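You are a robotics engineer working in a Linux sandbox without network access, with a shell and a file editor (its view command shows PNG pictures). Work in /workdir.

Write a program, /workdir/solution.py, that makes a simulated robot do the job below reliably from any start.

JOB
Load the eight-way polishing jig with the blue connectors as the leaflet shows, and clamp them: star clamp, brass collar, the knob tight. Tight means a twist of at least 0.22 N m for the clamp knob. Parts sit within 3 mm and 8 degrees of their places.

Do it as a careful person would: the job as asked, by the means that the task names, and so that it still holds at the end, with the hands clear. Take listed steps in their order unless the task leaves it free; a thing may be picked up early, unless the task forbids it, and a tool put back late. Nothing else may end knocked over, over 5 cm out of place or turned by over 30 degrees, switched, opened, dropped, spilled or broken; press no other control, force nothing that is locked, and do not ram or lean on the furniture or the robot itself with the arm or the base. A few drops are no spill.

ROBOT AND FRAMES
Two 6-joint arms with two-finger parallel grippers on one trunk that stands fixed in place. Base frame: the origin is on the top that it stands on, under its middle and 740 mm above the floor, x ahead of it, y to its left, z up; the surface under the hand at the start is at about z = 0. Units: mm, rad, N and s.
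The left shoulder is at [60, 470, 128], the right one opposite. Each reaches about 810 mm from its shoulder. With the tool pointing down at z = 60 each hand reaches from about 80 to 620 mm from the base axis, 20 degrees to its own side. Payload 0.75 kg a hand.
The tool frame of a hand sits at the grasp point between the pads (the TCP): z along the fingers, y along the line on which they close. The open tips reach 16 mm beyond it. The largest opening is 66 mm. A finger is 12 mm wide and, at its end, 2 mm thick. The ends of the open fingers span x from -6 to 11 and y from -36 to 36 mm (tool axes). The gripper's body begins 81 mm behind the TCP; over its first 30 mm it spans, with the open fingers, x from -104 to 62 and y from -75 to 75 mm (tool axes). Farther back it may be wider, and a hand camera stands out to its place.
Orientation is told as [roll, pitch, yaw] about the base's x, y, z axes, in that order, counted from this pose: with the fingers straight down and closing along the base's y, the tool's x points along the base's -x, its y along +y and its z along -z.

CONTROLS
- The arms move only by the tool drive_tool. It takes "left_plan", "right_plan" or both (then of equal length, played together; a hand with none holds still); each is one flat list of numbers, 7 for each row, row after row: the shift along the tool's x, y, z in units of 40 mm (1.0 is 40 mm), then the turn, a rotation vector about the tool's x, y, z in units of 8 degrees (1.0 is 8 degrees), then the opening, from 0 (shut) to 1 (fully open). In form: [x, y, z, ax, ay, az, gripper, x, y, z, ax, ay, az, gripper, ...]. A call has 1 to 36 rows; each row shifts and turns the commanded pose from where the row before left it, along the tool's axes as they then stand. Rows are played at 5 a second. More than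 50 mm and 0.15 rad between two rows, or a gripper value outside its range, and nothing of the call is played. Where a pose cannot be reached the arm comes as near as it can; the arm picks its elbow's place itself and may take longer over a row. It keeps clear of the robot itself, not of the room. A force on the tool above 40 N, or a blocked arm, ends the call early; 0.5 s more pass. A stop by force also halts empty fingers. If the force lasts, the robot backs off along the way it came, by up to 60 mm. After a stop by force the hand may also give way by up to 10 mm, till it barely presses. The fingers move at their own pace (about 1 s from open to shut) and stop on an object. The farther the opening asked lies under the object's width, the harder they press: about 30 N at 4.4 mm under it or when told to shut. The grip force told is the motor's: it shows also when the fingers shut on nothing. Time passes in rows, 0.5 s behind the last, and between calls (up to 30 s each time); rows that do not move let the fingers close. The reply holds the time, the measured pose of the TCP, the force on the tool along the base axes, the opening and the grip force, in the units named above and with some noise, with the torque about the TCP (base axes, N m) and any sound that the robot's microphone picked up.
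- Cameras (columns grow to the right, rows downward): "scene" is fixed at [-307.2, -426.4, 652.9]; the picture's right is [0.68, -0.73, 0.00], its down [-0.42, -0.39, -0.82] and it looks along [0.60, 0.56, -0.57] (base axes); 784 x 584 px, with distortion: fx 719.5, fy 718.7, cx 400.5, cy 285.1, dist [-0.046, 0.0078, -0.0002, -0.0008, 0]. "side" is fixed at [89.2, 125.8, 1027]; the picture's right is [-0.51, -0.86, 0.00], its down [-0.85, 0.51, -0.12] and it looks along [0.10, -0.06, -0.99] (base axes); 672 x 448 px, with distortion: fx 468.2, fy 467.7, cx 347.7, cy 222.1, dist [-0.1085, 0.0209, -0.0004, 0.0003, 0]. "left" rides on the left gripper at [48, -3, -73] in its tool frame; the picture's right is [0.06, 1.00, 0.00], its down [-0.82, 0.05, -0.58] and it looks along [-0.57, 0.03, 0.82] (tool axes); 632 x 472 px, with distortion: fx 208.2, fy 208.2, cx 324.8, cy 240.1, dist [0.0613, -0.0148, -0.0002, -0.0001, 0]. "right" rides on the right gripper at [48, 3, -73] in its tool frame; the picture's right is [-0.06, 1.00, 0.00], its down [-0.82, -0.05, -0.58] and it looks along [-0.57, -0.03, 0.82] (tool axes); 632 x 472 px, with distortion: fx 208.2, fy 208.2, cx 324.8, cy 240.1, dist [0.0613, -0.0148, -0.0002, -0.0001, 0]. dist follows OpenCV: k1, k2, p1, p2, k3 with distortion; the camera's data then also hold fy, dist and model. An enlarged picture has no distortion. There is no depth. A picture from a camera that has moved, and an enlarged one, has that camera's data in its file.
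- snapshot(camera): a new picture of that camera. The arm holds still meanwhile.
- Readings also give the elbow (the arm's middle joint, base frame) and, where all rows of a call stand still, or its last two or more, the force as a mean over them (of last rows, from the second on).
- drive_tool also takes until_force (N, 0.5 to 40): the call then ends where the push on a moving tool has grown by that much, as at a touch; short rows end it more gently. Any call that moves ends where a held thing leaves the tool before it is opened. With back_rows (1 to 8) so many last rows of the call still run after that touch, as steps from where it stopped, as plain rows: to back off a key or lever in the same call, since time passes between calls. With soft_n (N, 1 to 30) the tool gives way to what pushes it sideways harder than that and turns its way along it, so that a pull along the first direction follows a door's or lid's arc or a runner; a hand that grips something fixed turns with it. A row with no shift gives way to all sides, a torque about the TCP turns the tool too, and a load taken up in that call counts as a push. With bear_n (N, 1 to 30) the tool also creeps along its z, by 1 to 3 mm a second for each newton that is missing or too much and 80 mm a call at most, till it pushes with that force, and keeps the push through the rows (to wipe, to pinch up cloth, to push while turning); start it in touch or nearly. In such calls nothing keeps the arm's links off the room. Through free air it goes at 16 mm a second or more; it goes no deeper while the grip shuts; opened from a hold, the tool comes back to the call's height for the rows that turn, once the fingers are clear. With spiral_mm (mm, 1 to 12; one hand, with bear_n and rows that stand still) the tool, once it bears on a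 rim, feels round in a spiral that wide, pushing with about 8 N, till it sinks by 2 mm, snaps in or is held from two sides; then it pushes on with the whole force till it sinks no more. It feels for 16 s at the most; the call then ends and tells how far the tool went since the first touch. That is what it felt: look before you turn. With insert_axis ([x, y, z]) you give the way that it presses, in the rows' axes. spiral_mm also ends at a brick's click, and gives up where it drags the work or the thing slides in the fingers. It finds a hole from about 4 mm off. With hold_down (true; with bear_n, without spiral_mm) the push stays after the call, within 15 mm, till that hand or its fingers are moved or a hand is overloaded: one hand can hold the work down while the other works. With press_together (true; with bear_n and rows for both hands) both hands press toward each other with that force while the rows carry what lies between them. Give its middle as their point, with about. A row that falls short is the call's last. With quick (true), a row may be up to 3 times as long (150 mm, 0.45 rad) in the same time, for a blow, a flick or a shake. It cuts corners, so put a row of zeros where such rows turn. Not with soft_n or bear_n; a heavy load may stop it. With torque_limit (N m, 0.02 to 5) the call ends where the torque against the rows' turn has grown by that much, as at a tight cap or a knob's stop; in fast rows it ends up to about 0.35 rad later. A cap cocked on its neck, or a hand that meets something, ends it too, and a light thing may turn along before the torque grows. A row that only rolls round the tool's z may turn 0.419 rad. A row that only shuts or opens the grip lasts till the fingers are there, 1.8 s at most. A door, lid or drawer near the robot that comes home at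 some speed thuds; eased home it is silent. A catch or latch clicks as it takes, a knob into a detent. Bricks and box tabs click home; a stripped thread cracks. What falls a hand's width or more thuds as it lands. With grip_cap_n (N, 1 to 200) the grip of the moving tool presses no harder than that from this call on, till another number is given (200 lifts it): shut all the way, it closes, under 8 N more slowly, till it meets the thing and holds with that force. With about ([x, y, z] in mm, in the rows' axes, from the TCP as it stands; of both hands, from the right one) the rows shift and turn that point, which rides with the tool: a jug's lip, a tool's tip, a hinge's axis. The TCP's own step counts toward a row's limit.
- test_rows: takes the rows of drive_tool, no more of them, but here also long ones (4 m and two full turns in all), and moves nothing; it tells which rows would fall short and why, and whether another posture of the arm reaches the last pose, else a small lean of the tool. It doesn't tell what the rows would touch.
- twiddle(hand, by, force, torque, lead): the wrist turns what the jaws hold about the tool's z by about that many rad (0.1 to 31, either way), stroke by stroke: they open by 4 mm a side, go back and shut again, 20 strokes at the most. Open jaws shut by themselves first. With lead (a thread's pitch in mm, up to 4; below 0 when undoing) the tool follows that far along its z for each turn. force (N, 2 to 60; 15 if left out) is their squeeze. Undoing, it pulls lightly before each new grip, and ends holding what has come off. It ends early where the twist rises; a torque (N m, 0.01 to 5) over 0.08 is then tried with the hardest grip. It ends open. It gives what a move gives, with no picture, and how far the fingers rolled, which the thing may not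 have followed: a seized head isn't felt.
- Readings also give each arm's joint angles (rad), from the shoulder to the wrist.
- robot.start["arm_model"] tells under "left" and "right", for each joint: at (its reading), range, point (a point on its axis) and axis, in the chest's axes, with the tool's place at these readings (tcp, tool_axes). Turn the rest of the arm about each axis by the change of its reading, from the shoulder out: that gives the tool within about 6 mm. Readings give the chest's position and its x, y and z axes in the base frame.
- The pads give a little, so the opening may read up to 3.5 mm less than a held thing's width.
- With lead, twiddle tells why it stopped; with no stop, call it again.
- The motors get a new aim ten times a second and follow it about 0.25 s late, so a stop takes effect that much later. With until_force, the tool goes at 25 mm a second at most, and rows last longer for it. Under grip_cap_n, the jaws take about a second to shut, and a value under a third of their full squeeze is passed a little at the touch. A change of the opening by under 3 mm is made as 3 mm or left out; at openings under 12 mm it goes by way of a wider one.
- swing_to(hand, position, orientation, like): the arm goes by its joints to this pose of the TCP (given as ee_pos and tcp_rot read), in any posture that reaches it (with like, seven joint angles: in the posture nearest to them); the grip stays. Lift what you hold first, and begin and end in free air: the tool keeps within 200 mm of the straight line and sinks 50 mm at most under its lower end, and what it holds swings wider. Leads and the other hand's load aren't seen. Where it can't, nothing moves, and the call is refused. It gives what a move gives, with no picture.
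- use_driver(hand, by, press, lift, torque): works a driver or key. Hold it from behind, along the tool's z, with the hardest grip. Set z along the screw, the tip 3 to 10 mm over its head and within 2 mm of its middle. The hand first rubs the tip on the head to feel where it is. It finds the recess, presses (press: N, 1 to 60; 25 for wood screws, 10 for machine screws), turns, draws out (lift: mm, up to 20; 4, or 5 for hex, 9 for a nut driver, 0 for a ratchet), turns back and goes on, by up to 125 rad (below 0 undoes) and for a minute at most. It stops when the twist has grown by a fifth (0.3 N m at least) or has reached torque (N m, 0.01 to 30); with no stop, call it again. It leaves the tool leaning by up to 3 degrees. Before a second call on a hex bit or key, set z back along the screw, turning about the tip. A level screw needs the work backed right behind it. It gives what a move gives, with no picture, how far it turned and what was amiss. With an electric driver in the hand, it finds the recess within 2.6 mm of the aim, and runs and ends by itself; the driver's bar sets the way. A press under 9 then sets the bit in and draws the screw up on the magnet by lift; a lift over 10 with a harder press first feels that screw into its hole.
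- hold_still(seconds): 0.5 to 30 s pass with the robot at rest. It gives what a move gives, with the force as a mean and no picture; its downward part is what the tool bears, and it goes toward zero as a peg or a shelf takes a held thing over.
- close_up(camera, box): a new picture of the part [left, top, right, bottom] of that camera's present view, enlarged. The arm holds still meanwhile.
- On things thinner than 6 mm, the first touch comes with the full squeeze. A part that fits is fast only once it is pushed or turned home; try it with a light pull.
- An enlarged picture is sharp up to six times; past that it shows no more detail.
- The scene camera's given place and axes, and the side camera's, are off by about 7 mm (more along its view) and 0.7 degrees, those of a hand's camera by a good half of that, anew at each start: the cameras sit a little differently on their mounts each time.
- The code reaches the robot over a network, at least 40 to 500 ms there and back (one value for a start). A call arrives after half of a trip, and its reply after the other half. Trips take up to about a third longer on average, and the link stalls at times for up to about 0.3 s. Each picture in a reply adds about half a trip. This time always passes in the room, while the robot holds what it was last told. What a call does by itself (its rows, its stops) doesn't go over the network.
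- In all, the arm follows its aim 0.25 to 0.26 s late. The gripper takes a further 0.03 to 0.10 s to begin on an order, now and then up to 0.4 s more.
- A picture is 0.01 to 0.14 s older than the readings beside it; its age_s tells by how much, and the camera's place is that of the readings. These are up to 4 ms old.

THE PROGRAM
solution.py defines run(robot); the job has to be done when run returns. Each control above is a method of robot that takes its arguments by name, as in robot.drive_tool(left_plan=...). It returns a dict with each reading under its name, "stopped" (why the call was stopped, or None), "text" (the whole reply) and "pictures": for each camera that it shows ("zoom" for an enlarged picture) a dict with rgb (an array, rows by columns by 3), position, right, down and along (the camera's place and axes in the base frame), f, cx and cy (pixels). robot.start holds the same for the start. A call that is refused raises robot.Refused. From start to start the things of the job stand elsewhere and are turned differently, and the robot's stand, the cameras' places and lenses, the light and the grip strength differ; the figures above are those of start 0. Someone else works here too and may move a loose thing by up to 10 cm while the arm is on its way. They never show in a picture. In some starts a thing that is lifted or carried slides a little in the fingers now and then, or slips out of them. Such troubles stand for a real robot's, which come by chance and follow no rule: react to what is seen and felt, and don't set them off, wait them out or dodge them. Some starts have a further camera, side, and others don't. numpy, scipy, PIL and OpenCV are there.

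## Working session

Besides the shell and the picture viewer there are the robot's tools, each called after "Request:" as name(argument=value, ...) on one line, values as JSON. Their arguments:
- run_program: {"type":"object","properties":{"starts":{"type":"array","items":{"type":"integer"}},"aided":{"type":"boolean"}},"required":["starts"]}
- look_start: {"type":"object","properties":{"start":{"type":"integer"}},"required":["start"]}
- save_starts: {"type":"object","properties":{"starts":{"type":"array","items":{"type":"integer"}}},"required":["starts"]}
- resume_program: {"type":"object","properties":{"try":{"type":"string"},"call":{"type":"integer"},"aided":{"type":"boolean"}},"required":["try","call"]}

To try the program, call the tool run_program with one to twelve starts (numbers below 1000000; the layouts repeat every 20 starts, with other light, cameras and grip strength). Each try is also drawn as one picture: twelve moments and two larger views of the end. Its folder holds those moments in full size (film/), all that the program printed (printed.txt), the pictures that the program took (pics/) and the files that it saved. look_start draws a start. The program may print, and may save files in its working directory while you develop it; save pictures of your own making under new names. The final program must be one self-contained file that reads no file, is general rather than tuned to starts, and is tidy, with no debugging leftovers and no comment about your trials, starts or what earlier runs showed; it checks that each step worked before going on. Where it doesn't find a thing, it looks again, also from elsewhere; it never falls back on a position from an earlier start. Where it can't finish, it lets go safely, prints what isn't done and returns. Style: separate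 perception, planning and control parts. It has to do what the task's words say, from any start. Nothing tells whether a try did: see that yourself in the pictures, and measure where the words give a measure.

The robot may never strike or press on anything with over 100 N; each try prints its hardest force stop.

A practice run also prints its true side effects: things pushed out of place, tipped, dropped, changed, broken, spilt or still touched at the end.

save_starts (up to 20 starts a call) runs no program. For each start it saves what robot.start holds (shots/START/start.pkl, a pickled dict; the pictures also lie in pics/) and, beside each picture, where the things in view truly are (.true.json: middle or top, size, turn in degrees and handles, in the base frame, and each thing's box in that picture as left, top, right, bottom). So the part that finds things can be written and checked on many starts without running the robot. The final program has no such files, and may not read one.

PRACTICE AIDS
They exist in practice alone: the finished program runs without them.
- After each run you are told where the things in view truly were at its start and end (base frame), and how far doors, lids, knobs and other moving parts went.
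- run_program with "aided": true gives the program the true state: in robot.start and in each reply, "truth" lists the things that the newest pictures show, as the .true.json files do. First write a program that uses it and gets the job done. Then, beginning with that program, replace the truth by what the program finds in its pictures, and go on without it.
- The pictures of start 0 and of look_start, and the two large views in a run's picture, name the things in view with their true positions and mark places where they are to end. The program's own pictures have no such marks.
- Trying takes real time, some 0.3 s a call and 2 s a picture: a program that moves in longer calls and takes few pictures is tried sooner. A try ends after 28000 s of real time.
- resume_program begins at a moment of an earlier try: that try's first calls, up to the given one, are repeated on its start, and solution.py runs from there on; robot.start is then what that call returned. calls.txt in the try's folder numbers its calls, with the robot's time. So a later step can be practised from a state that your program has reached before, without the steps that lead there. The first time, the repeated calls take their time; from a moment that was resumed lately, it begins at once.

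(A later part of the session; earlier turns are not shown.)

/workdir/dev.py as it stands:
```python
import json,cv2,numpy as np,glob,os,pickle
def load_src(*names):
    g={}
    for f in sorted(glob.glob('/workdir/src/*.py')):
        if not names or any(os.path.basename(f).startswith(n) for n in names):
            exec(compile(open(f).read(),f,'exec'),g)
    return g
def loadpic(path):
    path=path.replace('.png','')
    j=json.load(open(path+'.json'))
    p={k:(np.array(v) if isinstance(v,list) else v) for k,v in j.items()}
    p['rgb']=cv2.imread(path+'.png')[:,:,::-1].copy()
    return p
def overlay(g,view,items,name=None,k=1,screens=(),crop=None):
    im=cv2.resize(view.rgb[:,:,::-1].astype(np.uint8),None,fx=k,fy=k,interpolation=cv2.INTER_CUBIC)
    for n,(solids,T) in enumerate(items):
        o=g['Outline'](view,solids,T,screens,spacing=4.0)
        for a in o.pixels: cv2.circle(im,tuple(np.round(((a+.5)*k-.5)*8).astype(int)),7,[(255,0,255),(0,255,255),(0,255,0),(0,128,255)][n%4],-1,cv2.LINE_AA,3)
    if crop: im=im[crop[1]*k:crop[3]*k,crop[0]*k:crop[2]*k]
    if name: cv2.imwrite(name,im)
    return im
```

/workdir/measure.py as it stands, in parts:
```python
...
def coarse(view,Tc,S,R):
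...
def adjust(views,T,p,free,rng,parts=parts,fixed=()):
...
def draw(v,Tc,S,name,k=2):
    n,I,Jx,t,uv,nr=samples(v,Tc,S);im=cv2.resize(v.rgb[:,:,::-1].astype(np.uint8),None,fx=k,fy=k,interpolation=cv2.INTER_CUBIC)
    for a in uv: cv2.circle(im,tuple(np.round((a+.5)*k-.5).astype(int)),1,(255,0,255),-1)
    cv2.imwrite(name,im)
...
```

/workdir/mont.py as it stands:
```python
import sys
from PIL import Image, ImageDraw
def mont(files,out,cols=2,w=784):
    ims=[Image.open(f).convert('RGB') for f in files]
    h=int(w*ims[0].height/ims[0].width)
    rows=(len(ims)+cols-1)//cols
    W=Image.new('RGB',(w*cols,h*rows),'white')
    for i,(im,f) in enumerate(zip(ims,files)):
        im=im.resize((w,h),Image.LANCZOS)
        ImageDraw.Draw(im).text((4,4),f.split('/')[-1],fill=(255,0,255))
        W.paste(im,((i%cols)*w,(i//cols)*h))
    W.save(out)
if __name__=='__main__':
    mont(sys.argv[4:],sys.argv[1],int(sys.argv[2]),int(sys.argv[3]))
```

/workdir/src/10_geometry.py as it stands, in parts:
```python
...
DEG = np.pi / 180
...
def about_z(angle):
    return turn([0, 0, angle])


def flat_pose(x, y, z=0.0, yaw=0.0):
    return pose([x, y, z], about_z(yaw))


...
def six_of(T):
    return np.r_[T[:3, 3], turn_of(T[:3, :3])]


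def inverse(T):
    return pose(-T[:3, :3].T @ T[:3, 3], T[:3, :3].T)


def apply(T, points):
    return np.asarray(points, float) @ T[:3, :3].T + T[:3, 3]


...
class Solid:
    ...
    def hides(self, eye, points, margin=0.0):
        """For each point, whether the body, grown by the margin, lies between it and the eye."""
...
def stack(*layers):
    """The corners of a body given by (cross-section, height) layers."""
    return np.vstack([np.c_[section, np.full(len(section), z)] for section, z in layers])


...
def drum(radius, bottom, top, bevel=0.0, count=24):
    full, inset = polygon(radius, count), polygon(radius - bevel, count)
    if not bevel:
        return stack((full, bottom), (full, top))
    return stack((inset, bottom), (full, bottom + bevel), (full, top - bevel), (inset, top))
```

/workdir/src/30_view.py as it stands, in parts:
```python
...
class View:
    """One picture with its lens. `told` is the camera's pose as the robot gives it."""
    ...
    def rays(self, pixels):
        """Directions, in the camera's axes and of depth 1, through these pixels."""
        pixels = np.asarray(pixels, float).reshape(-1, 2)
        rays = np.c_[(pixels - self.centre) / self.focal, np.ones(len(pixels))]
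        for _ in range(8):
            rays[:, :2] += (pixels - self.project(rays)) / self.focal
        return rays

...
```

```bash
cd /workdir && cat explib2.py solution.py measure.py m4.py; ls runs
```

```text
import pickle
LOG=[]
def tool_pose(r,h): return pose(r[h+'_ee_pos'],Rotation.from_euler('xyz',r[h+'_tcp_rot']).as_matrix()@DOWN)
class A:
    def __init__(s,robot,h):
        s.robot=robot;s.h=h;r=s.r=robot.start
        s.k=Kinematics(r['arm_model'][h],pose([0,0,128.]))
        s.c=s.q();s.g=1
    def q(s): return np.array(s.r[s.h+'_joint angles'])[s.k.used]
    def send(s,Ts,tag='',**kw):
        T=s.k.forward(s.c);rows=[]
        for T1 in Ts:
            d=six_of(inverse(T)@T1);rows+=list(d[:3]/40)+list(d[3:]/(8*DEG))+[s.g];T=T1
            s.c=s.k.solve(T1,s.c)
        s.r=s.robot.drive_tool(**{s.h+'_plan':[float(x) for x in rows]},**kw)
        s.log(tag)
    def log(s,tag,pic=None):
        LOG.append(dict(tag=tag,h=s.h,c=s.c.copy(),r={k:v for k,v in s.r.items() if k not in('pictures','truth')},pic=pic))
    def go(s,T1,tag='go',still=2):
        T=s.k.forward(s.c);rv=turn_of(T[:3,:3].T@T1[:3,:3]);d=T1[:3,3]-T[:3,3]
        n=int(max(1,np.ceil(norm(d)/30),np.ceil(norm(rv)/.13)))
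        Ts=[pose(T[:3,3]+d*i/n,T[:3,:3]@turn(rv*i/n)) for i in range(1,n+1)]+[T1]*still
        for i in range(0,len(Ts),36): s.send(Ts[i:i+36],tag)
    def snap(s,tag='snap',box=None):
        p=s.robot.snapshot(camera=s.h)['pictures'][s.h] if box is None else s.robot.close_up(camera=s.h,box=box)['pictures']['zoom']
        s.log(tag,p);return p
def down(x,y,z,yaw=0,pitch=0,roll=0): return pose([x,y,z],Rotation.from_euler('xyz',np.array([roll,pitch,yaw])*DEG).as_matrix()@DOWN)
def save(robot): pickle.dump((robot.start['arm_model'],LOG),open('log.pkl','wb'))
import numpy as np
import cv2
from scipy.spatial import ConvexHull
from scipy.spatial.transform import Rotation
from scipy.optimize import least_squares

# ======================================================================================
# Geometry: poses are 4 x 4 matrices, lengths mm, angles rad
# ======================================================================================

DEG = np.pi / 180
DOWN = np.diag([-1.0, 1.0, -1.0])


def pose(position=(0, 0, 0), rotation=None):
    T = np.eye(4)
    T[:3, 3] = position
    if rotation is not None:
        T[:3, :3] = rotation
    return T


def turn(vector):
    return cv2.Rodrigues(np.asarray(vector, float))[0]


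def turn_of(rotation):
    return Rotation.from_matrix(rotation).as_rotvec()


def about_z(angle):
    return turn([0, 0, angle])


def flat_pose(x, y, z=0.0, yaw=0.0):
    return pose([x, y, z], about_z(yaw))


def nudge(six):
    return pose(six[:3], turn(six[3:]))


def six_of(T):
    return np.r_[T[:3, 3], turn_of(T[:3, :3])]


def inverse(T):
    return pose(-T[:3, :3].T @ T[:3, 3], T[:3, :3].T)


def apply(T, points):
    return np.asarray(points, float) @ T[:3, :3].T + T[:3, 3]


def yaw_of(T):
    return np.arctan2(T[1, 0], T[0, 0])


def wrap(angle, period=2 * np.pi):
    return (angle + period / 2) % period - period / 2


def norm(vector):
    return float(np.linalg.norm(vector))


class Solid:
    """A convex body. `tone` names the picture channel in which it stands out from its background."""

    def __init__(self, corners, tone=None, weight=1.0):
        self.tone, self.weight = tone, weight
        corners = np.asarray(corners, float)
        hull = ConvexHull(corners)
        self.corners = corners[hull.vertices]
        self.middle = self.corners.mean(0)
        self.radius = np.linalg.norm(self.corners - self.middle, axis=1).max()
        planes = hull.equations
        self.planes = planes[np.unique(np.round(planes, 4) + 0.0, axis=0, return_index=True)[1]]
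        ends, sides = [], []
        for face, others in enumerate(hull.neighbors):
            for k, other in enumerate(others):
                if other > face and planes[face, :3] @ planes[other, :3] < 1 - 1e-7:
                    ends.append(corners[np.delete(hull.simplices[face], k)])
                    sides.append(planes[[face, other]])
        self.ends, self.sides = np.array(ends), np.array(sides)

    def outline(self, eye):
        facing = self.sides @ np.r_[eye, 1.0] > 0
        return self.ends[facing[:, 0] != facing[:, 1]]

    def hides(self, eye, points, margin=0.0):
        """For each point, whether the body, grown by the margin, lies between it and the eye."""
        rays = points - eye
        length = np.linalg.norm(rays, axis=1)
        offset = self.middle - eye
        near = offset @ offset - (rays @ offset / length) ** 2 < (self.radius + 2 * abs(margin) + 1) ** 2
        hidden = np.zeros(len(points), bool)
        if near.any():
            height = self.planes @ np.r_[eye, 1.0] - margin
            rate = rays[near] @ self.planes[:, :3].T
            rate[np.abs(rate) < 1e-9] = 1e-9
            crossing = -height / rate
            enter = np.where(rate < 0, crossing, 0).max(1)
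            leave = np.where(rate > 0, crossing, 1).min(1)
            hidden[near] = enter < np.minimum(leave, 1 - 0.3 / length[near])
        return hidden


def rectangle(width, depth):
    return np.array([[1, 1], [-1, 1], [-1, -1], [1, -1]]) * [width / 2, depth / 2]


def polygon(radius, count=24, start=0.0):
    angles = start + np.arange(count) * 2 * np.pi / count
    return radius * np.c_[np.cos(angles), np.sin(angles)]


def stack(*layers):
    """The corners of a body given by (cross-section, height) layers."""
    return np.vstack([np.c_[section, np.full(len(section), z)] for section, z in layers])


def box(width, depth, bottom, top, bevel=0.0):
    full, inset = rectangle(width, depth), rectangle(width - 2 * bevel, depth - 2 * bevel)
    if not bevel:
        return stack((full, bottom), (full, top))
    return stack((inset, bottom), (full, bottom + bevel), (full, top - bevel), (inset, top))


def drum(radius, bottom, top, bevel=0.0, count=24):
    full, inset = polygon(radius, count), polygon(radius - bevel, count)
    if not bevel:
        return stack((full, bottom), (full, top))
    return stack((inset, bottom), (full, bottom + bevel), (full, top - bevel), (inset, top))


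# ======================================================================================
# Perception: pictures, and fitting the outline of a model to them
# ======================================================================================

class View:
    """One picture with its lens. `told` is the camera's pose as the robot gives it."""

    def __init__(self, picture):
        self.rgb = np.asarray(picture["rgb"], np.float32)
        self.height, self.width = self.rgb.shape[:2]
        self.focal = np.array([picture["f"], picture.get("fy") or picture["f"]], float)
        self.centre = np.array([picture["cx"], picture["cy"]], float) + PIXEL_SHIFT
        dist = picture.get("dist")
        self.dist = np.zeros(5) if dist is None else np.asarray(dist, float)
        axes = np.column_stack([picture["right"], picture["down"], picture["along"]])
        self.told = pose(picture["position"], Rotation.from_matrix(axes).as_matrix())
        self.channels = {}

    def project(self, points):
        """Pixels of points given in the camera's axes."""
        depth = np.maximum(points[:, 2], 1e-3)
        x, y = np.clip(points[:, 0] / depth, -9, 9), np.clip(points[:, 1] / depth, -9, 9)
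        k1, k2, p1, p2, k3 = self.dist
        r2 = np.minimum(x * x + y * y, 4.0)
        gain = 1 + r2 * (k1 + r2 * (k2 + r2 * k3))
        u = x * gain + 2 * p1 * x * y + p2 * (r2 + 2 * x * x)
        v = y * gain + p1 * (r2 + 2 * y * y) + 2 * p2 * x * y
        return np.c_[u, v] * self.focal + self.centre

    def rays(self, pixels):
        """Directions, in the camera's axes and of depth 1, through these pixels."""
        pixels = np.asarray(pixels, float).reshape(-1, 2)
        rays = np.c_[(pixels - self.centre) / self.focal, np.ones(len(pixels))]
        for _ in range(8):
            rays[:, :2] += (pixels - self.project(rays)) / self.focal
        return rays

    def inside(self, pixels, border=2.0):
        return ((pixels[:, 0] > border) & (pixels[:, 0] < self.width - 1 - border)
                & (pixels[:, 1] > border) & (pixels[:, 1] < self.height - 1 - border))

    def channel(self, tone):
        """A picture in which things of this tone are bright."""
        if tone not in self.channels:
            r, g, b = cv2.split(cv2.GaussianBlur(self.rgb, (0, 0), 0.6))
            grey = (r + g + b) / 3
            self.channels[tone] = {
                "light": lambda: grey,
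                "dark": lambda: -grey,
                "blue": lambda: 160 * (b - r) / (grey + 50),
                "red": lambda: 160 * (r - g) / (grey + 50),
                "brass": lambda: 160 * (r - b) / (grey + 50),
            }[tone]()
        return self.channels[tone]


PIXEL_SHIFT = 0.0


def sample(image, pixels):
    pixels = np.asarray(pixels, np.float32)
    rows = pixels.reshape(len(pixels), -1, 2)
    values = cv2.remap(image, rows[..., 0], rows[..., 1], cv2.INTER_LINEAR, borderMode=cv2.BORDER_REPLICATE)
    return values.reshape(pixels.shape[:-1] + image.shape[2:])


class Kinematics:
    """One arm's joints (the six that turn) and the pose of its tool in the base frame."""

    def __init__(self, model, chest):
        self.used = [i for i, axis in enumerate(model["axis"]) if norm(axis) > 0.5]
        self.at = np.array(model["at"])[self.used]
        self.limits = np.array(model["range"])[self.used]
        self.points = apply(chest, np.array(model["point"])[self.used])
        axes = np.array(model["axis"])[self.used] @ chest[:3, :3].T
        self.axes = axes / np.linalg.norm(axes, axis=1, keepdims=True)
        tool = Rotation.from_matrix(np.array(model["tool_axes"]).T).as_matrix()
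        self.tool = chest @ pose(model["tcp"], tool)

    def chain(self, q):
        """The tool's pose, and each joint's point and axis."""
        T, points, axes = np.eye(4), [], []
        for point, axis, angle in zip(self.points, self.axes, q - self.at):
            points.append(apply(T, point))
            axes.append(T[:3, :3] @ axis)
            R = turn(axis * angle)
            T = T @ pose(point - R @ point, R)
        return T @ self.tool, np.array(points), np.array(axes)

    def forward(self, q):
        return self.chain(q)[0]

    def jacobian(self, q):
        T, points, axes = self.chain(q)
        return np.c_[np.cross(axes, T[:3, 3] - points), axes].T

    def solve(self, target, q):
        q = np.array(q, float)
        weights = np.array([1, 1, 1, 200, 200, 200.0])
        for _ in range(60):
            T = self.forward(q)
            miss = np.r_[target[:3, 3] - T[:3, 3], turn_of(target[:3, :3] @ T[:3, :3].T)] * weights
            if norm(miss) < 1e-3:
                return q
            J = self.jacobian(q) * weights[:, None]
            step = np.linalg.solve(J.T @ J + np.eye(6), J.T @ miss)
            q += step * min(1, 0.3 / np.abs(step).max())
        return None
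import pickle
LOG=[]
def tool_pose(r,h): return pose(r[h+'_ee_pos'],Rotation.from_euler('xyz',r[h+'_tcp_rot']).as_matrix()@DOWN)
class A:
    def __init__(s,robot,h):
        s.robot=robot;s.h=h;r=s.r=robot.start
        s.k=Kinematics(r['arm_model'][h],pose([0,0,128.]))
        s.c=s.q();s.g=1
    def q(s): return np.array(s.r[s.h+'_joint angles'])[s.k.used]
    def send(s,Ts,tag='',**kw):
        T=s.k.forward(s.c);rows=[]
        for T1 in Ts:
            d=six_of(inverse(T)@T1);rows+=list(d[:3]/40)+list(d[3:]/(8*DEG))+[s.g];T=T1
            s.c=s.k.solve(T1,s.c)
        s.r=s.robot.drive_tool(**{s.h+'_plan':[float(x) for x in rows]},**kw)
        s.log(tag)
    def log(s,tag,pic=None):
        LOG.append(dict(tag=tag,h=s.h,c=s.c.copy(),r={k:v for k,v in s.r.items() if k not in('pictures','truth')},pic=pic))
    def go(s,T1,tag='go',still=2):
        T=s.k.forward(s.c);rv=turn_of(T[:3,:3].T@T1[:3,:3]);d=T1[:3,3]-T[:3,3]
        n=int(max(1,np.ceil(norm(d)/30),np.ceil(norm(rv)/.13)))
        Ts=[pose(T[:3,3]+d*i/n,T[:3,:3]@turn(rv*i/n)) for i in range(1,n+1)]+[T1]*still
        for i in range(0,len(Ts),36): s.send(Ts[i:i+36],tag)
    def snap(s,tag='snap',box=None):
        p=s.robot.snapshot(camera=s.h)['pictures'][s.h] if box is None else s.robot.close_up(camera=s.h,box=box)['pictures']['zoom']
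        s.log(tag,p);return p
def down(x,y,z,yaw=0,pitch=0,roll=0): return pose([x,y,z],Rotation.from_euler('xyz',np.array([roll,pitch,yaw])*DEG).as_matrix()@DOWN)
def save(robot): pickle.dump((robot.start['arm_model'],LOG),open('log.pkl','wb'))
def run(robot):
    L=A(robot,'left');R=A(robot,'right')
    th=robot.start['truth']
    xs=[t['centre'] for t in th if 'connector' in t['name']]
    jx=xs[0][0]+65;jy=max(c[1] for c in xs)-279
    for a in (L,R):
        p=a.k.forward(a.c)[:3,3];a.go(down(min(p[0],330),p[1],300),still=0)
    R.go(down(330,-200,300));L.go(down(330,250,300))
    L.snap('svA');R.snap('svA')
    R.go(down(150,-250,300));L.go(down(150,280,300))
    box=[195,130,455,325]
    for a in (L,R):
        a.snap('svB');a.snap('fing',box)
    R.go(down(260,-450,260));L.go(down(260,500,260))
    for a,s in ((L,1),(R,-1)):
        a.g=.3;a.go(a.k.forward(a.c),still=6);a.snap('fing',box);a.g=1
        a.go(down(jx-65,jy+215*s,130));a.snap('rack')
        a.go(down(jx-65,jy+215*s,90));a.snap('rack')
        a.go(down(jx-65,jy+215*s,150),still=0)
        if s==1 or jy<90:
            for ang in ((135,45) if s==1 else (180,270)):
                yaw=ang-180
                a.go(down(jx+36*np.cos(ang*DEG),jy+36*np.sin(ang*DEG),150,yaw),still=0)
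                a.go(down(jx+36*np.cos(ang*DEG),jy+36*np.sin(ang*DEG),100,yaw));a.snap('jig')
                a.go(down(jx+36*np.cos(ang*DEG),jy+36*np.sin(ang*DEG),150,yaw),still=0)
            a.go(down(jx-20,jy+150*s,200),still=0)
        a.go(down(260,480*s,260))
    pickle.dump((robot.start['arm_model'],LOG,(jx,jy)),open('log.pkl','wb'))
# parametric bundle adjustment on silhouette edges
import dev,numpy as np,cv2,sys,pickle
globals().update(dev.load_src('10','30'))
P0=dict(plate=140,pb=0.8,ph=12,bw=32,bd=12,bh=7,br=58.5,bb=0.6,sr=36,sw=16,sd=14,sh=28,oh=20,scr=59,scrr=4.5,
        rl=180,rw=30,rh=10,rb=0.6,rscr=80,cw=9,cd=7,ch=35,rsh=17,rsw=16,rsd=14,post=6,posth=86,thr=4,b0=3,b1=1.4,os=0.0)
def parts(p):
    S=[]
    J=flat_pose(305,0)
    S.append((apply(J,box(p['plate'],p['plate'],0,p['ph'],p['pb'])),'dark'))
    for k in range(4):
        S.append((apply(J@flat_pose(0,0,0,k*90*DEG)@flat_pose(p['br'],0),box(p['bd'],p['bw'],p['ph']-.5,p['ph']+p['bh'],p['bb'])),'light'))
        S.append((apply(J@flat_pose(0,0,0,k*90*DEG)@flat_pose(p['scr'],p['scr']),drum(p['scrr'],p['ph'],p['ph']+.5,0,12)),'light'))
    o=polygon(52/np.cos(22.5*DEG),8,22.5*DEG)
    S.append((apply(J,stack((o,p['oh']-.3),(o,p['oh']))),'light'))
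    S.append((apply(J,stack((o*.999,12),(o*.999,p['oh']-.3))),None))
    for k in range(8):
        S.append((apply(J@flat_pose(0,0,0,k*45*DEG)@flat_pose(p['sr'],0),box(p['sd'],p['sw'],p['oh'],p['sh'])),'dark'))
    S.append((apply(J,drum(p['post'],20,p['posth'])),None))
    S.append((apply(J,drum(p['thr'],p['posth'],100)),None))
    for s in (1,-1):
        R=flat_pose(240,215*s)
        S.append((apply(R,box(p['rw'],p['rl'],0,p['rh'],p['rb'])),'light'))
        for e in (1,-1): S.append((apply(R@flat_pose(0,e*p['rscr']),drum(p['scrr'],p['rh'],p['rh']+.5,0,12)),'dark'))
        for i in range(5):
            C=R@flat_pose(0,32*(i-2))
            blue=None if (s,i) in ((1,2),(-1,3)) else 'blue'
            S.append((apply(C,box(p['rsd'],p['rsw'],p['rh'],p['rsh'])),None))
            S.append((apply(C,box(p['cd'],p['cw'],10,p['ch'])),blue))
            S.append((apply(C,stack((polygon(p['b0'],12),p['ch']),(polygon(p['b1'],12),62))),blue))
    return S
def samples(view,Tc,S,parts=parts):
    # returns (solid idx,i,j,t) for contour samples
    eye=Tc[:3,3];Ti=inverse(Tc);out=[]
    sol=[Solid(v,t) for v,t in S]
    for n,(s,(v,t)) in enumerate(zip(sol,S)):
        if t is None: continue
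        for a,b in s.outline(eye):
            i=np.argmin(np.linalg.norm(v-a,axis=1));j=np.argmin(np.linalg.norm(v-b,axis=1))
            cam=apply(Ti,[a,b])
            if cam[:,2].min()<10: continue
            uv=view.project(cam);L=np.linalg.norm(uv[0]-uv[1]);m=int(min(L/5,60)+.7)
            for k in range(m): out.append((n,i,j,(k+.5)/m))
    o=np.array(out);off=np.cumsum([0]+[len(v) for v,t in S]);n=o[:,0].astype(int)
    I=off[n]+o[:,1].astype(int);Jx=off[n]+o[:,2].astype(int);t=o[:,3:4]
    V=np.vstack([v for v,_ in S]);X=V[I]*(1-t)+V[Jx]*t
    ok=view.inside(view.project(apply(Ti,X)),6)
    for k,s in enumerate(sol): ok&=~(s.hides(eye,X,-0.05)&(n!=k))
    uv=view.project(apply(Ti,X));d=V[Jx]-V[I];tg=view.project(apply(Ti,X+0.01*d))-uv;tg/=np.linalg.norm(tg,axis=1,keepdims=True)+1e-12
    nr=np.c_[-tg[:,1],tg[:,0]];mid=view.project(apply(Ti,np.array([sol[k].middle for k in n])))
    nr*=np.sign(((uv-mid)*nr).sum(1))[:,None]
    return n[ok],I[ok],Jx[ok],t[ok],uv[ok],nr[ok]
def search(view,S,n,uv,nr,rng):
    s=np.arange(-rng,rng+.01,.5);q=np.zeros_like(uv);w=np.zeros(len(uv));tg=np.c_[-nr[:,1],nr[:,0]]
    tones=np.array([S[k][1] for k in n])
    for tone in set(tones):
        m=tones==tone;img=view.channel(tone)
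        pr=sum(sample(img,uv[m,None]+s[None,:,None]*nr[m,None]+a*tg[m,None]) for a in (-1.5,0,1.5))/3
        g=-(pr[:,4:]-pr[:,:-4])/2;ss=s[2:-2]
        k=np.clip(np.argmax(g*np.exp(-ss**2/rng**2),1),1,len(ss)-2);r=np.arange(len(k))
        for _ in range(3): k=np.clip(k+np.sign(g[r,k+1]-g[r,k]).clip(0).astype(int)-np.sign(g[r,k-1]-g[r,k]).clip(0).astype(int),1,len(ss)-2)
        a,b,c=g[r,k-1],g[r,k],g[r,k+1];dl=np.clip(.5*(a-c)/np.minimum(a-2*b+c,-1e-6),-1,1)
        q[m]=uv[m]+(ss[k]+dl*.5)[:,None]*nr[m];w[m]=np.clip((b-4)/10,0,1)
    return q,w
def coarse(view,Tc,S,R):
    n,I,Jx,t,uv,nr=samples(view,Tc,S);tones=np.array([S[k][1] for k in n])
    sg=max(1.5,R/25);best=None;st=max(1,R/25)
    G={}
    for tone in set(tones):
        im=cv2.GaussianBlur(view.channel(tone),(0,0),sg);G[tone]=np.dstack([cv2.Sobel(im,cv2.CV_32F,1,0),cv2.Sobel(im,cv2.CV_32F,0,1)])/8*sg
    gs=np.arange(-R,R+.1,st);D=np.stack(np.meshgrid(gs,gs),-1).reshape(-1,2);sc=np.zeros(len(D))
    for tone in G:
        m=np.where(tones==tone)[0][::2]
        if len(m)==0: continue
        g=sample(G[tone],uv[m,None]+D[None]);sc+=np.clip(-(g*nr[m,None]).sum(-1),-3,10).sum(0)
    d=D[np.argmax(sc)]/view.focal
    return Tc@pose(rotation=turn([d[1],-d[0],0]))
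def adjust(views,T,p,free,rng,parts=parts,fixed=()):
    S=parts(p);D=[]
    for v,Tc in zip(views,T):
        n,I,Jx,t,uv,nr=samples(v,Tc,S);q,w=search(v,S,n,uv,nr,rng);D.append((I,Jx,t,nr,q,w))
    def res(x):
        pp=dict(p);pp.update({k:p[k]+d for k,d in zip(free,x)});V=np.vstack([v for v,_ in parts(pp)]) if free else V0
        out=[x[:len(free)]*0.3]
        for k,(v,Tc,(I,Jx,t,nr,q,w)) in enumerate(zip(views,T,D)):
            e=x[len(free)+6*k:len(free)+6*k+6]
            X=V[I]*(1-t)+V[Jx]*t
            out.append(w*((v.project(apply(inverse(Tc@nudge(e*[1,1,1,.01,.01,.01])),X))-q)*nr).sum(1));out.append(e*(0.3 if k not in fixed else 100))
        return np.concatenate(out)
    V0=np.vstack([v for v,_ in S])
    r=least_squares(res,np.zeros(len(free)+6*len(views)),loss='cauchy',f_scale=max(.4,rng/6),max_nfev=12)
    x=r.x;p=dict(p);p.update({k:p[k]+d for k,d in zip(free,x)})
    T=[Tc@nudge(x[len(free)+6*k:len(free)+6*k+6]*[1,1,1,.01,.01,.01]) for k,Tc in enumerate(T)]
    return T,p,np.median(np.abs(r.fun[r.fun!=0]))
def draw(v,Tc,S,name,k=2):
    n,I,Jx,t,uv,nr=samples(v,Tc,S);im=cv2.resize(v.rgb[:,:,::-1].astype(np.uint8),None,fx=k,fy=k,interpolation=cv2.INTER_CUBIC)
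    for a in uv: cv2.circle(im,tuple(np.round((a+.5)*k-.5).astype(int)),1,(255,0,255),-1)
    cv2.imwrite(name,im)
if __name__=='__main__':
    A='runs/004_start0/pics/'
    names=[A+x for x in('001_zoom','007_zoom','010_zoom','014_zoom','022_zoom','041_zoom')]
    views=[View(dev.loadpic(x)) for x in names];p=dict(P0);T=[]
    for v in views:
        Tc=coarse(v,v.told,parts(p),70)
        for rng in (20,14,10,8): (Tc,),_,m=adjust([v],[Tc],p,[],rng)
        T.append(Tc);print(np.round(six_of(inverse(v.told)@Tc)/[1,1,1,DEG,DEG,DEG],2),m)
    for i,(v,Tc) in enumerate(zip(views,T)): draw(v,Tc,parts(p),f'pics/o{i}.png',1)
    import pickle;pickle.dump((names,T),open('T.pkl','wb'))
import measure
from measure import *
np.set_printoptions(linewidth=200,suppress=True,precision=2)
def tool_pose(r,h): return pose(r[h+'_ee_pos'],Rotation.from_euler('xyz',r[h+'_tcp_rot']).as_matrix()@DOWN)
def fparts(p,w):
    S=[]
    for s in (1,-1):
        V=[[x,s*(w/2+y),16] for x in (p['a'],-p['a']) for y in (p['d0'],p['d1'])]+[[x,s*(w/2+y),-24] for x in (p['A'],-p['A2']) for y in (p['D0'],p['D1'])]
        S.append((np.array(V),'dark'))
    return S
p=dict(a=5.5,d0=0,d1=2,A=14,A2=14,D0=2,D1=16)
cams=[]
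for s in (21,22,25,29,32):
    am,LOG,j=pickle.load(open(f'runs/008_start{s}/log.pkl','rb'))
    for h in ('left','right'):
        L=[l for l in LOG if l['tag']=='fing' and l['h']==h]
        vs=[View(l['pic']) for l in L];M=inverse(tool_pose(L[0]['r'],h))@vs[0].told
        cams.append([vs,[l['r'][h+'_gripper_width'] for l in L],M,np.zeros(6)])
        if s==21: print(h,M)
sig=np.array([2.3,2.3,2.3,.004,.004,.004])
def Tc(c,e): return c[2]@nudge(e*sig)
for c in cams:
    T1=coarse(c[0][0],c[2],fparts(p,66),40);d=turn_of((inverse(c[2])@T1)[:3,:3]);c[3][:2]=np.array([d[1],-d[0]])*100/2.3
free=list(p)
for rng in (25,18,12,8,5,4,3):
    D=[]
    for c in cams:
        for v,w in zip(c[0],c[1]):
            S=fparts(p,w);n,I,Jx,t,uv,nr=samples(v,Tc(c,c[3]),S);V=np.vstack([x for x,_ in S]);X=V[I]*(1-t)+V[Jx]*t
            m=X[:,2]>np.where(X[:,0]>0,-8,-22);n,I,Jx,t,uv,nr=n[m],I[m],Jx[m],t[m],uv[m],nr[m]
            q,wt=search(v,S,n,uv,nr,rng);D.append((I,Jx,t,nr,q,wt))
    def res(x):
        pp=dict(zip(free,x));out=[(x[:7]-[p[k] for k in free])*.2];k=0
        for i,c in enumerate(cams):
            e=x[7+6*i:13+6*i];out.append(e*.3)
            for v,w in zip(c[0],c[1]):
                I,Jx,t,nr,q,wt=D[k];k+=1;V=np.vstack([a for a,_ in fparts(pp,w)])
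                out.append(wt*((v.project(apply(inverse(Tc(c,e)),V[I]*(1-t)+V[Jx]*t))-q)*nr).sum(1))
        return np.concatenate(out)
    r=least_squares(res,np.r_[[p[k] for k in free],np.concatenate([c[3] for c in cams])],loss='cauchy',f_scale=max(.4,rng/6),max_nfev=15)
    p=dict(zip(free,r.x))
    for i,c in enumerate(cams): c[3]=r.x[7+6*i:13+6*i]
print({k:round(float(v),2) for k,v in p.items()},np.median(np.abs(r.fun)))
E=np.array([np.r_[(Tc(c,c[3])-c[2])[:3,3],c[3][3:]*4] for c in cams]);print(E,E.mean(0),E.std(0))
for k in (0,1): draw(cams[2][0][k],Tc(cams[2],cams[2][3]),fparts(p,cams[2][1][k]),f'pics/o{k}.png',1)
pickle.dump((p,[Tc(c,c[3]) for c in cams]),open('F.pkl','wb'))
002_start4
003_start0
004_start0
005_start0
006_start0
007_start0
008_start21
008_start22
008_start23
008_start25
008_start28
008_start29
008_start31
008_start32
008_start33
008_start34
```

```bash
cd /workdir && python3 mont.py pics/a.png 2 1500 start0/pics/000_scene.png start0/pics/000_side.png runs/004_start0/pics/035_zoom.png runs/002_start4/pics/006_zoom.png runs/002_start4/pics/008_zoom.png runs/002_start4/pics/009_zoom.png; python3 -c "
import json;t=json.load(open('shots/0/pics/000_scene.true.json'))
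for x in (t if isinstance(t,list) else t.values()): print(x)" | cut -c1-400
```

```text
0.0
[{'name': 'unpolished connector', 'centre': [240.0, 279.0, 36.0], 'size': [9.0, 7.0, 52.0], 'yaw': -90.0, 'tilt': 0, 'foot_top_z': [10.0, 62.0], 'box': [300, 268, 308, 296]}, {'name': 'unpolished connector', 'centre': [240.0, 247.0, 36.0], 'size': [9.0, 7.0, 52.0], 'yaw': -90.0, 'tilt': 0, 'foot_top_z': [10.0, 62.0], 'box': [314, 277, 323, 305]}, {'name': 'unpolished connector', 'centre': [240.0, 
```

View /workdir/pics/a.png

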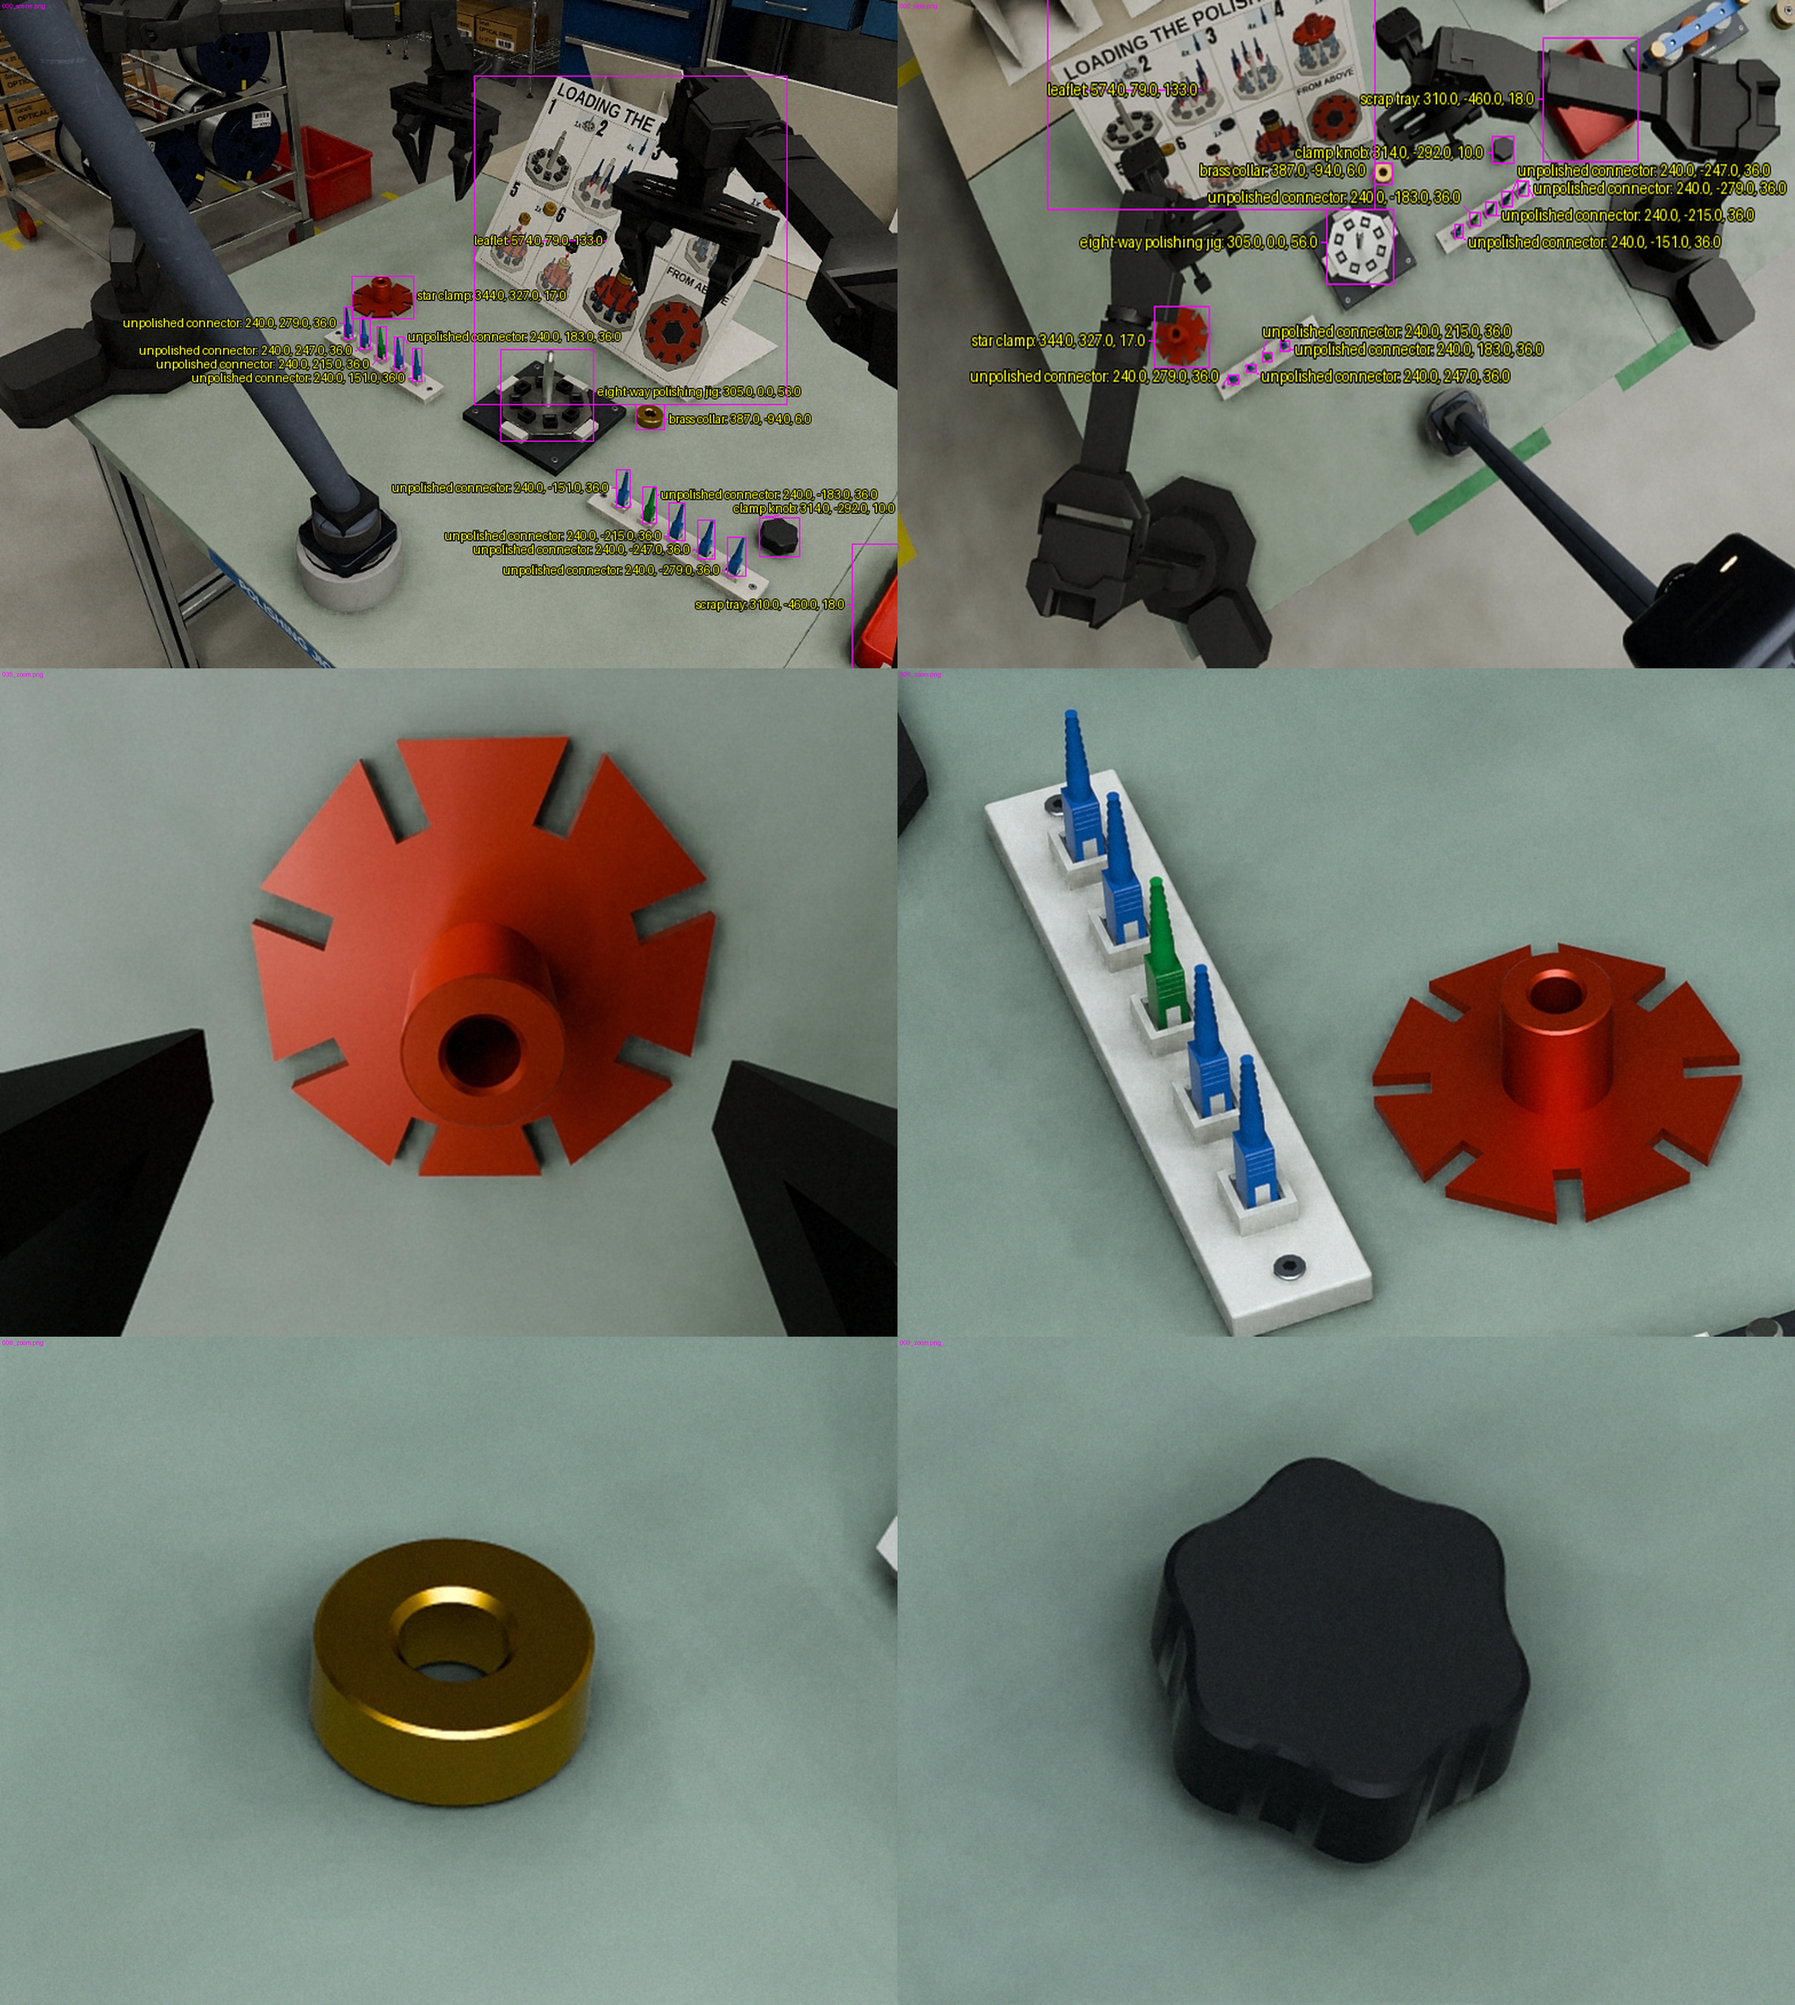

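```bash
cd /workdir && python3 -c "
import json,glob
for s in (0,1,2,7):
  t=json.load(open(f'shots/{s}/pics/000_scene.true.json'))
  for k,v in t.items():
    if isinstance(v,list):
      for x in v:
        if 'connector' not in x['name']: print(s,{a:b for a,b in x.items() if a!='box'})
" | cut -c1-300; ls runs/002_start4/pics runs/004_start0/pics | tr '\n' ' '; cat runs/008_start21/calls.txt | head -20
```

```text
0 {'name': 'star clamp', 'centre': [344.0, 327.0, 17.0], 'size': [92.0, 92.0, 34.0], 'yaw': 115.0, 'tilt': 0, 'foot_top_z': [0.0, 34.0]}
0 {'name': 'brass collar', 'centre': [387.0, -94.0, 6.0], 'size': [32.0, 30.0, 12.0], 'yaw': -49.0, 'tilt': 0, 'foot_top_z': [0.0, 12.0]}
0 {'name': 'clamp knob', 'centre': [314.0, -292.0, 10.0], 'size': [37.0, 37.0, 20.0], 'yaw': 58.0, 'tilt': 0, 'foot_top_z': [0.0, 20.0]}
0 {'name': 'eight-way polishing jig', 'centre': [305.0, 0.0, 56.0], 'size': [104.0, 104.0, 88.0], 'yaw': -90.0, 'tilt': 0, 'foot_top_z': [12.0, 100.0]}
0 {'name': 'leaflet', 'centre': [574.0, 79.0, 133.0], 'size': [420.0, 193.0, 265.0], 'yaw': -100.0, 'tilt': 0, 'foot_top_z': [0.0, 265.0]}
0 {'name': 'scrap tray', 'centre': [310.0, -460.0, 18.0], 'size': [120.0, 160.0, 35.0], 'yaw': -90.0, 'tilt': 0, 'foot_top_z': [0.0, 35.0]}
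1 {'name': 'star clamp', 'centre': [44.0, 319.0, 17.0], 'size': [92.0, 92.0, 34.0], 'yaw': 122.0, 'tilt': 0, 'foot_top_z': [0.0, 34.0]}
1 {'name': 'brass collar', 'centre': [263.0, -235.0, 6.0], 'size': [32.0, 30.0, 12.0], 'yaw': -140.0, 'tilt': 0, 'foot_top_z': [0.0, 12.0]}
1 {'name': 'clamp knob', 'centre': [309.0, -172.0, 10.0], 'size': [37.0, 37.0, 20.0], 'yaw': -51.0, 'tilt': 0, 'foot_top_z': [0.0, 20.0]}
1 {'name': 'leaflet', 'centre': [538.0, -72.0, 133.0], 'size': [420.0, 193.0, 265.0], 'yaw': -96.0, 'tilt': 0, 'foot_top_z': [0.0, 265.0]}
1 {'name': 'eight-way polishing jig', 'centre': [255.0, 0.0, 56.0], 'size': [104.0, 104.0, 88.0], 'yaw': -90.0, 'tilt': 0, 'foot_top_z': [12.0, 100.0]}
2 {'name': 'star clamp', 'centre': [131.0, 131.0, 17.0], 'size': [92.0, 92.0, 34.0], 'yaw': -113.0, 'tilt': 0, 'foot_top_z': [0.0, 34.0]}
2 {'name': 'brass collar', 'centre': [408.0, -153.0, 6.0], 'size': [32.0, 30.0, 12.0], 'yaw': -77.0, 'tilt': 0, 'foot_top_z': [0.0, 12.0]}
2 {'name': 'clamp knob', 'centre': [370.0, -95.0, 10.0], 'size': [37.0, 37.0, 20.0], 'yaw': 3.0, 'tilt': 0, 'foot_top_z': [0.0, 20.0]}
2 {'name': 'eight-way polishing jig', 'centre': [305.0, 50.0, 56.0], 'size': [104.0, 104.0, 88.0], 'yaw': -90.0, 'tilt': 0, 'foot_top_z': [12.0, 100.0]}
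2 {'name': 'leaflet', 'centre': [583.0, 14.0, 133.0], 'size': [420.0, 193.0, 265.0], 'yaw': -95.0, 'tilt': 0, 'foot_top_z': [0.0, 265.0]}
2 {'name': 'scrap tray', 'centre': [310.0, -410.0, 18.0], 'size': [120.0, 160.0, 35.0], 'yaw': -90.0, 'tilt': 0, 'foot_top_z': [0.0, 35.0]}
7 {'name': 'star clamp', 'centre': [341.0, 292.0, 17.0], 'size': [92.0, 92.0, 34.0], 'yaw': 173.0, 'tilt': 0, 'foot_top_z': [0.0, 34.0]}
7 {'name': 'brass collar', 'centre': [350.0, -155.0, 6.0], 'size': [32.0, 30.0, 12.0], 'yaw': -94.0, 'tilt': 0, 'foot_top_z': [0.0, 12.0]}
7 {'name': 'clamp knob', 'centre': [165.0, -99.0, 10.0], 'size': [37.0, 37.0, 20.0], 'yaw': 18.0, 'tilt': 0, 'foot_top_z': [0.0, 20.0]}
7 {'name': 'eight-way polishing jig', 'centre': [305.0, 50.0, 56.0], 'size': [104.0, 104.0, 88.0], 'yaw': -90.0, 'tilt': 0, 'foot_top_z': [12.0, 100.0]}
7 {'name': 'leaflet', 'centre': [535.0, 146.0, 133.0], 'size': [420.0, 193.0, 265.0], 'yaw': -83.0, 'tilt': 0, 'foot_top_z': [0.0, 265.0]}
7 {'name': 'scrap tray', 'centre': [310.0, -410.0, 18.0], 'size': [120.0, 160.0, 35.0], 'yaw': -90.0, 'tilt': 0, 'foot_top_z': [0.0, 35.0]}
runs/002_start4/pics: 000_left.json 000_left.png 000_right.json 000_right.png 000_scene.json 000_scene.png 000_side.json 000_side.png 001_zoom.json 001_zoom.png 002_zoom.json 002_zoom.png 003_zoom.json 003_zoom.png 004_zoom.json 004_zoom.png 005_zoom.json 005_zoom.png 006_zoom.json 006_zoom.png 007_zoom.json 007_zoom.png 008_zoom.json 008_zoom.png 009_zoom.json 009_zoom.png  runs/004_start0/pics: 000_left.json 000_left.png 000_right.json 000_right.png 000_scene.json 000_scene.png 000_side.json 000_side.png 001_zoom.json 001_zoom.png 006_left.json 006_left.png 007_zoom.json 007_zoom.png 009_left.json 009_left.png 010_zoom.json 010_zoom.png 013_left.json 013_left.png 014_zoom.json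 014_zoom.png 015_zoom.json 015_zoom.png 021_left.json 021_left.png 022_zoom.json 022_zoom.png 023_zoom.json 023_zoom.png 028_left.json 028_left.png 029_zoom.json 029_zoom.png 034_left.json 034_left.png 035_zoom.json 035_zoom.png 041_zoom.json 041_zoom.png 045_zoom.json 045_zoom.png 049_zoom.json 049_zoom.png 1 1.2 s drive_tool
2 2.4 s drive_tool
3 4.0 s drive_tool
4 5.2 s drive_tool
5 5.2 s snapshot
6 5.3 s snapshot
7 7.7 s drive_tool
8 10.1 s drive_tool
9 10.2 s snapshot
10 10.2 s close_up
11 10.3 s snapshot
12 10.4 s close_up
13 13.1 s drive_tool
14 15.9 s drive_tool
15 18.5 s drive_tool
16 18.5 s close_up
17 21.8 s drive_tool
18 21.8 s snapshot
19 23.2 s drive_tool
20 23.3 s snapshot
```

```bash
cd /workdir && python3 - <<'E'
import re
s=open('measure.py').read()
s=s.replace("""    return n[ok],I[ok],Jx[ok],t[ok],uv[ok],nr[ok]
def search""","""    far=apply(Tc,view.rays(uv+2.5*nr)*3000);tn=np.array([str(S[k][1]) for k in n])
    for k,s in enumerate(sol):
        if S[k][1] in ('red','brass','blue') or SAME: ok&=~(s.hides(eye,far)&(n!=k)&(tn==str(S[k][1])))
    return n[ok],I[ok],Jx[ok],t[ok],uv[ok],nr[ok]
SAME=False
def search""")
open('measure.py','w').write(s)
E
python3 -c "
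import json
t=json.load(open('/workdir/shots/4/pics/000_scene.true.json'))
for k,v in t.items():
    if isinstance(v,list):
      for x in v: print(x['name'],x['centre'],x['yaw'])
"
cat > m5.py <<'E'
import measure
from measure import *
np.set_printoptions(linewidth=200,suppress=True,precision=2)
def star(p,T):
    S=[]
    w=p['w']/2
    for k in range(8):
        a=np.array([[p['ri'],w],[p['ro'],w]]);b=np.array([[p['ro'],-w],[p['ri'],-w]])@about_z(45*DEG)[:2,:2].T
        sec=np.vstack([a,b])@about_z(k*45*DEG)[:2,:2].T
        S.append((apply(T,stack((sec,0),(sec,p['t']))),'red'))
    core=np.vstack([np.array([[p['ri'],-w],[p['ri'],w]])@about_z(k*45*DEG)[:2,:2].T for k in range(8)])
    S.append((apply(T,stack((core,0),(core,p['t']))),'red'))
    S.append((apply(T,drum(p['hub'],p['t'],34,0.5)),'red'))
    return S
p=dict(w=7.,ri=32.,ro=46.,t=3.,hub=13.5,yaw=115+22.5)
v=View(dev.loadpic('runs/004_start0/pics/035_zoom'))
for yaw in (115,115+22.5):
  p['yaw']=yaw
  f=lambda p:star(p,flat_pose(344,327,0,yaw*DEG))
  Tc=coarse(v,v.told,f(p),120)
  for rng in (30,25,20,14,10,8): (Tc,),_,m=adjust([v],[Tc],p,[],rng,parts=f)
  q=dict(p)
  for rng in (10,8,6,4): (Tc,),q,m=adjust([v],[Tc],q,['w','ri','t'],rng,parts=f)
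  print(yaw,m,q,six_of(inverse(v.told)@Tc)/[1,1,1,DEG,DEG,DEG]); draw(v,Tc,f(q),f'pics/o{int(yaw)}.png',1)
E
python3 m5.py; python3 mont.py pics/a.png 2 900 pics/o115.png pics/o137.png
```

```text
unpolished connector [190.0, 379.0, 36.0] -90.0
unpolished connector [190.0, 347.0, 36.0] -90.0
unpolished connector [190.0, 283.0, 36.0] -90.0
unpolished connector [190.0, 251.0, 36.0] -90.0
unpolished connector [190.0, -51.0, 36.0] -90.0
unpolished connector [190.0, -115.0, 36.0] -90.0
unpolished connector [190.0, -147.0, 36.0] -90.0
unpolished connector [190.0, -179.0, 36.0] -90.0
star clamp [275.0, 268.0, 17.0] -153.0
brass collar [390.0, 264.0, 6.0] 69.0
clamp knob [281.0, -144.0, 10.0] -17.0
brass thumb nut [255.0, -500.0, 53.0] -90.0
leaflet [519.0, -600.0, 133.0] -90.0
guide pulley [255.0, -542.0, 23.0] -90.0
bridge bar [255.0, -600.0, 41.0] -90.0
scrap tray [260.0, -360.0, 18.0] -90.0
115 0.21011918475137226 {'w': np.float64(7.05773102274215), 'ri': np.float64(31.614926581823724), 'ro': 46.0, 't': np.float64(3.858381306014458), 'hub': 13.5, 'yaw': 115} [-2.29 -2.73  0.12 -0.25 -1.87  1.3 ]
137.5 0.2101542197239683 {'w': np.float64(7.0571733209027325), 'ri': np.float64(31.613772761560497), 'ro': 46.0, 't': np.float64(3.8573837892320935), 'hub': 13.5, 'yaw': 137.5} [-23.32   1.46   3.23  -0.51  11.2  -17.01]
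```

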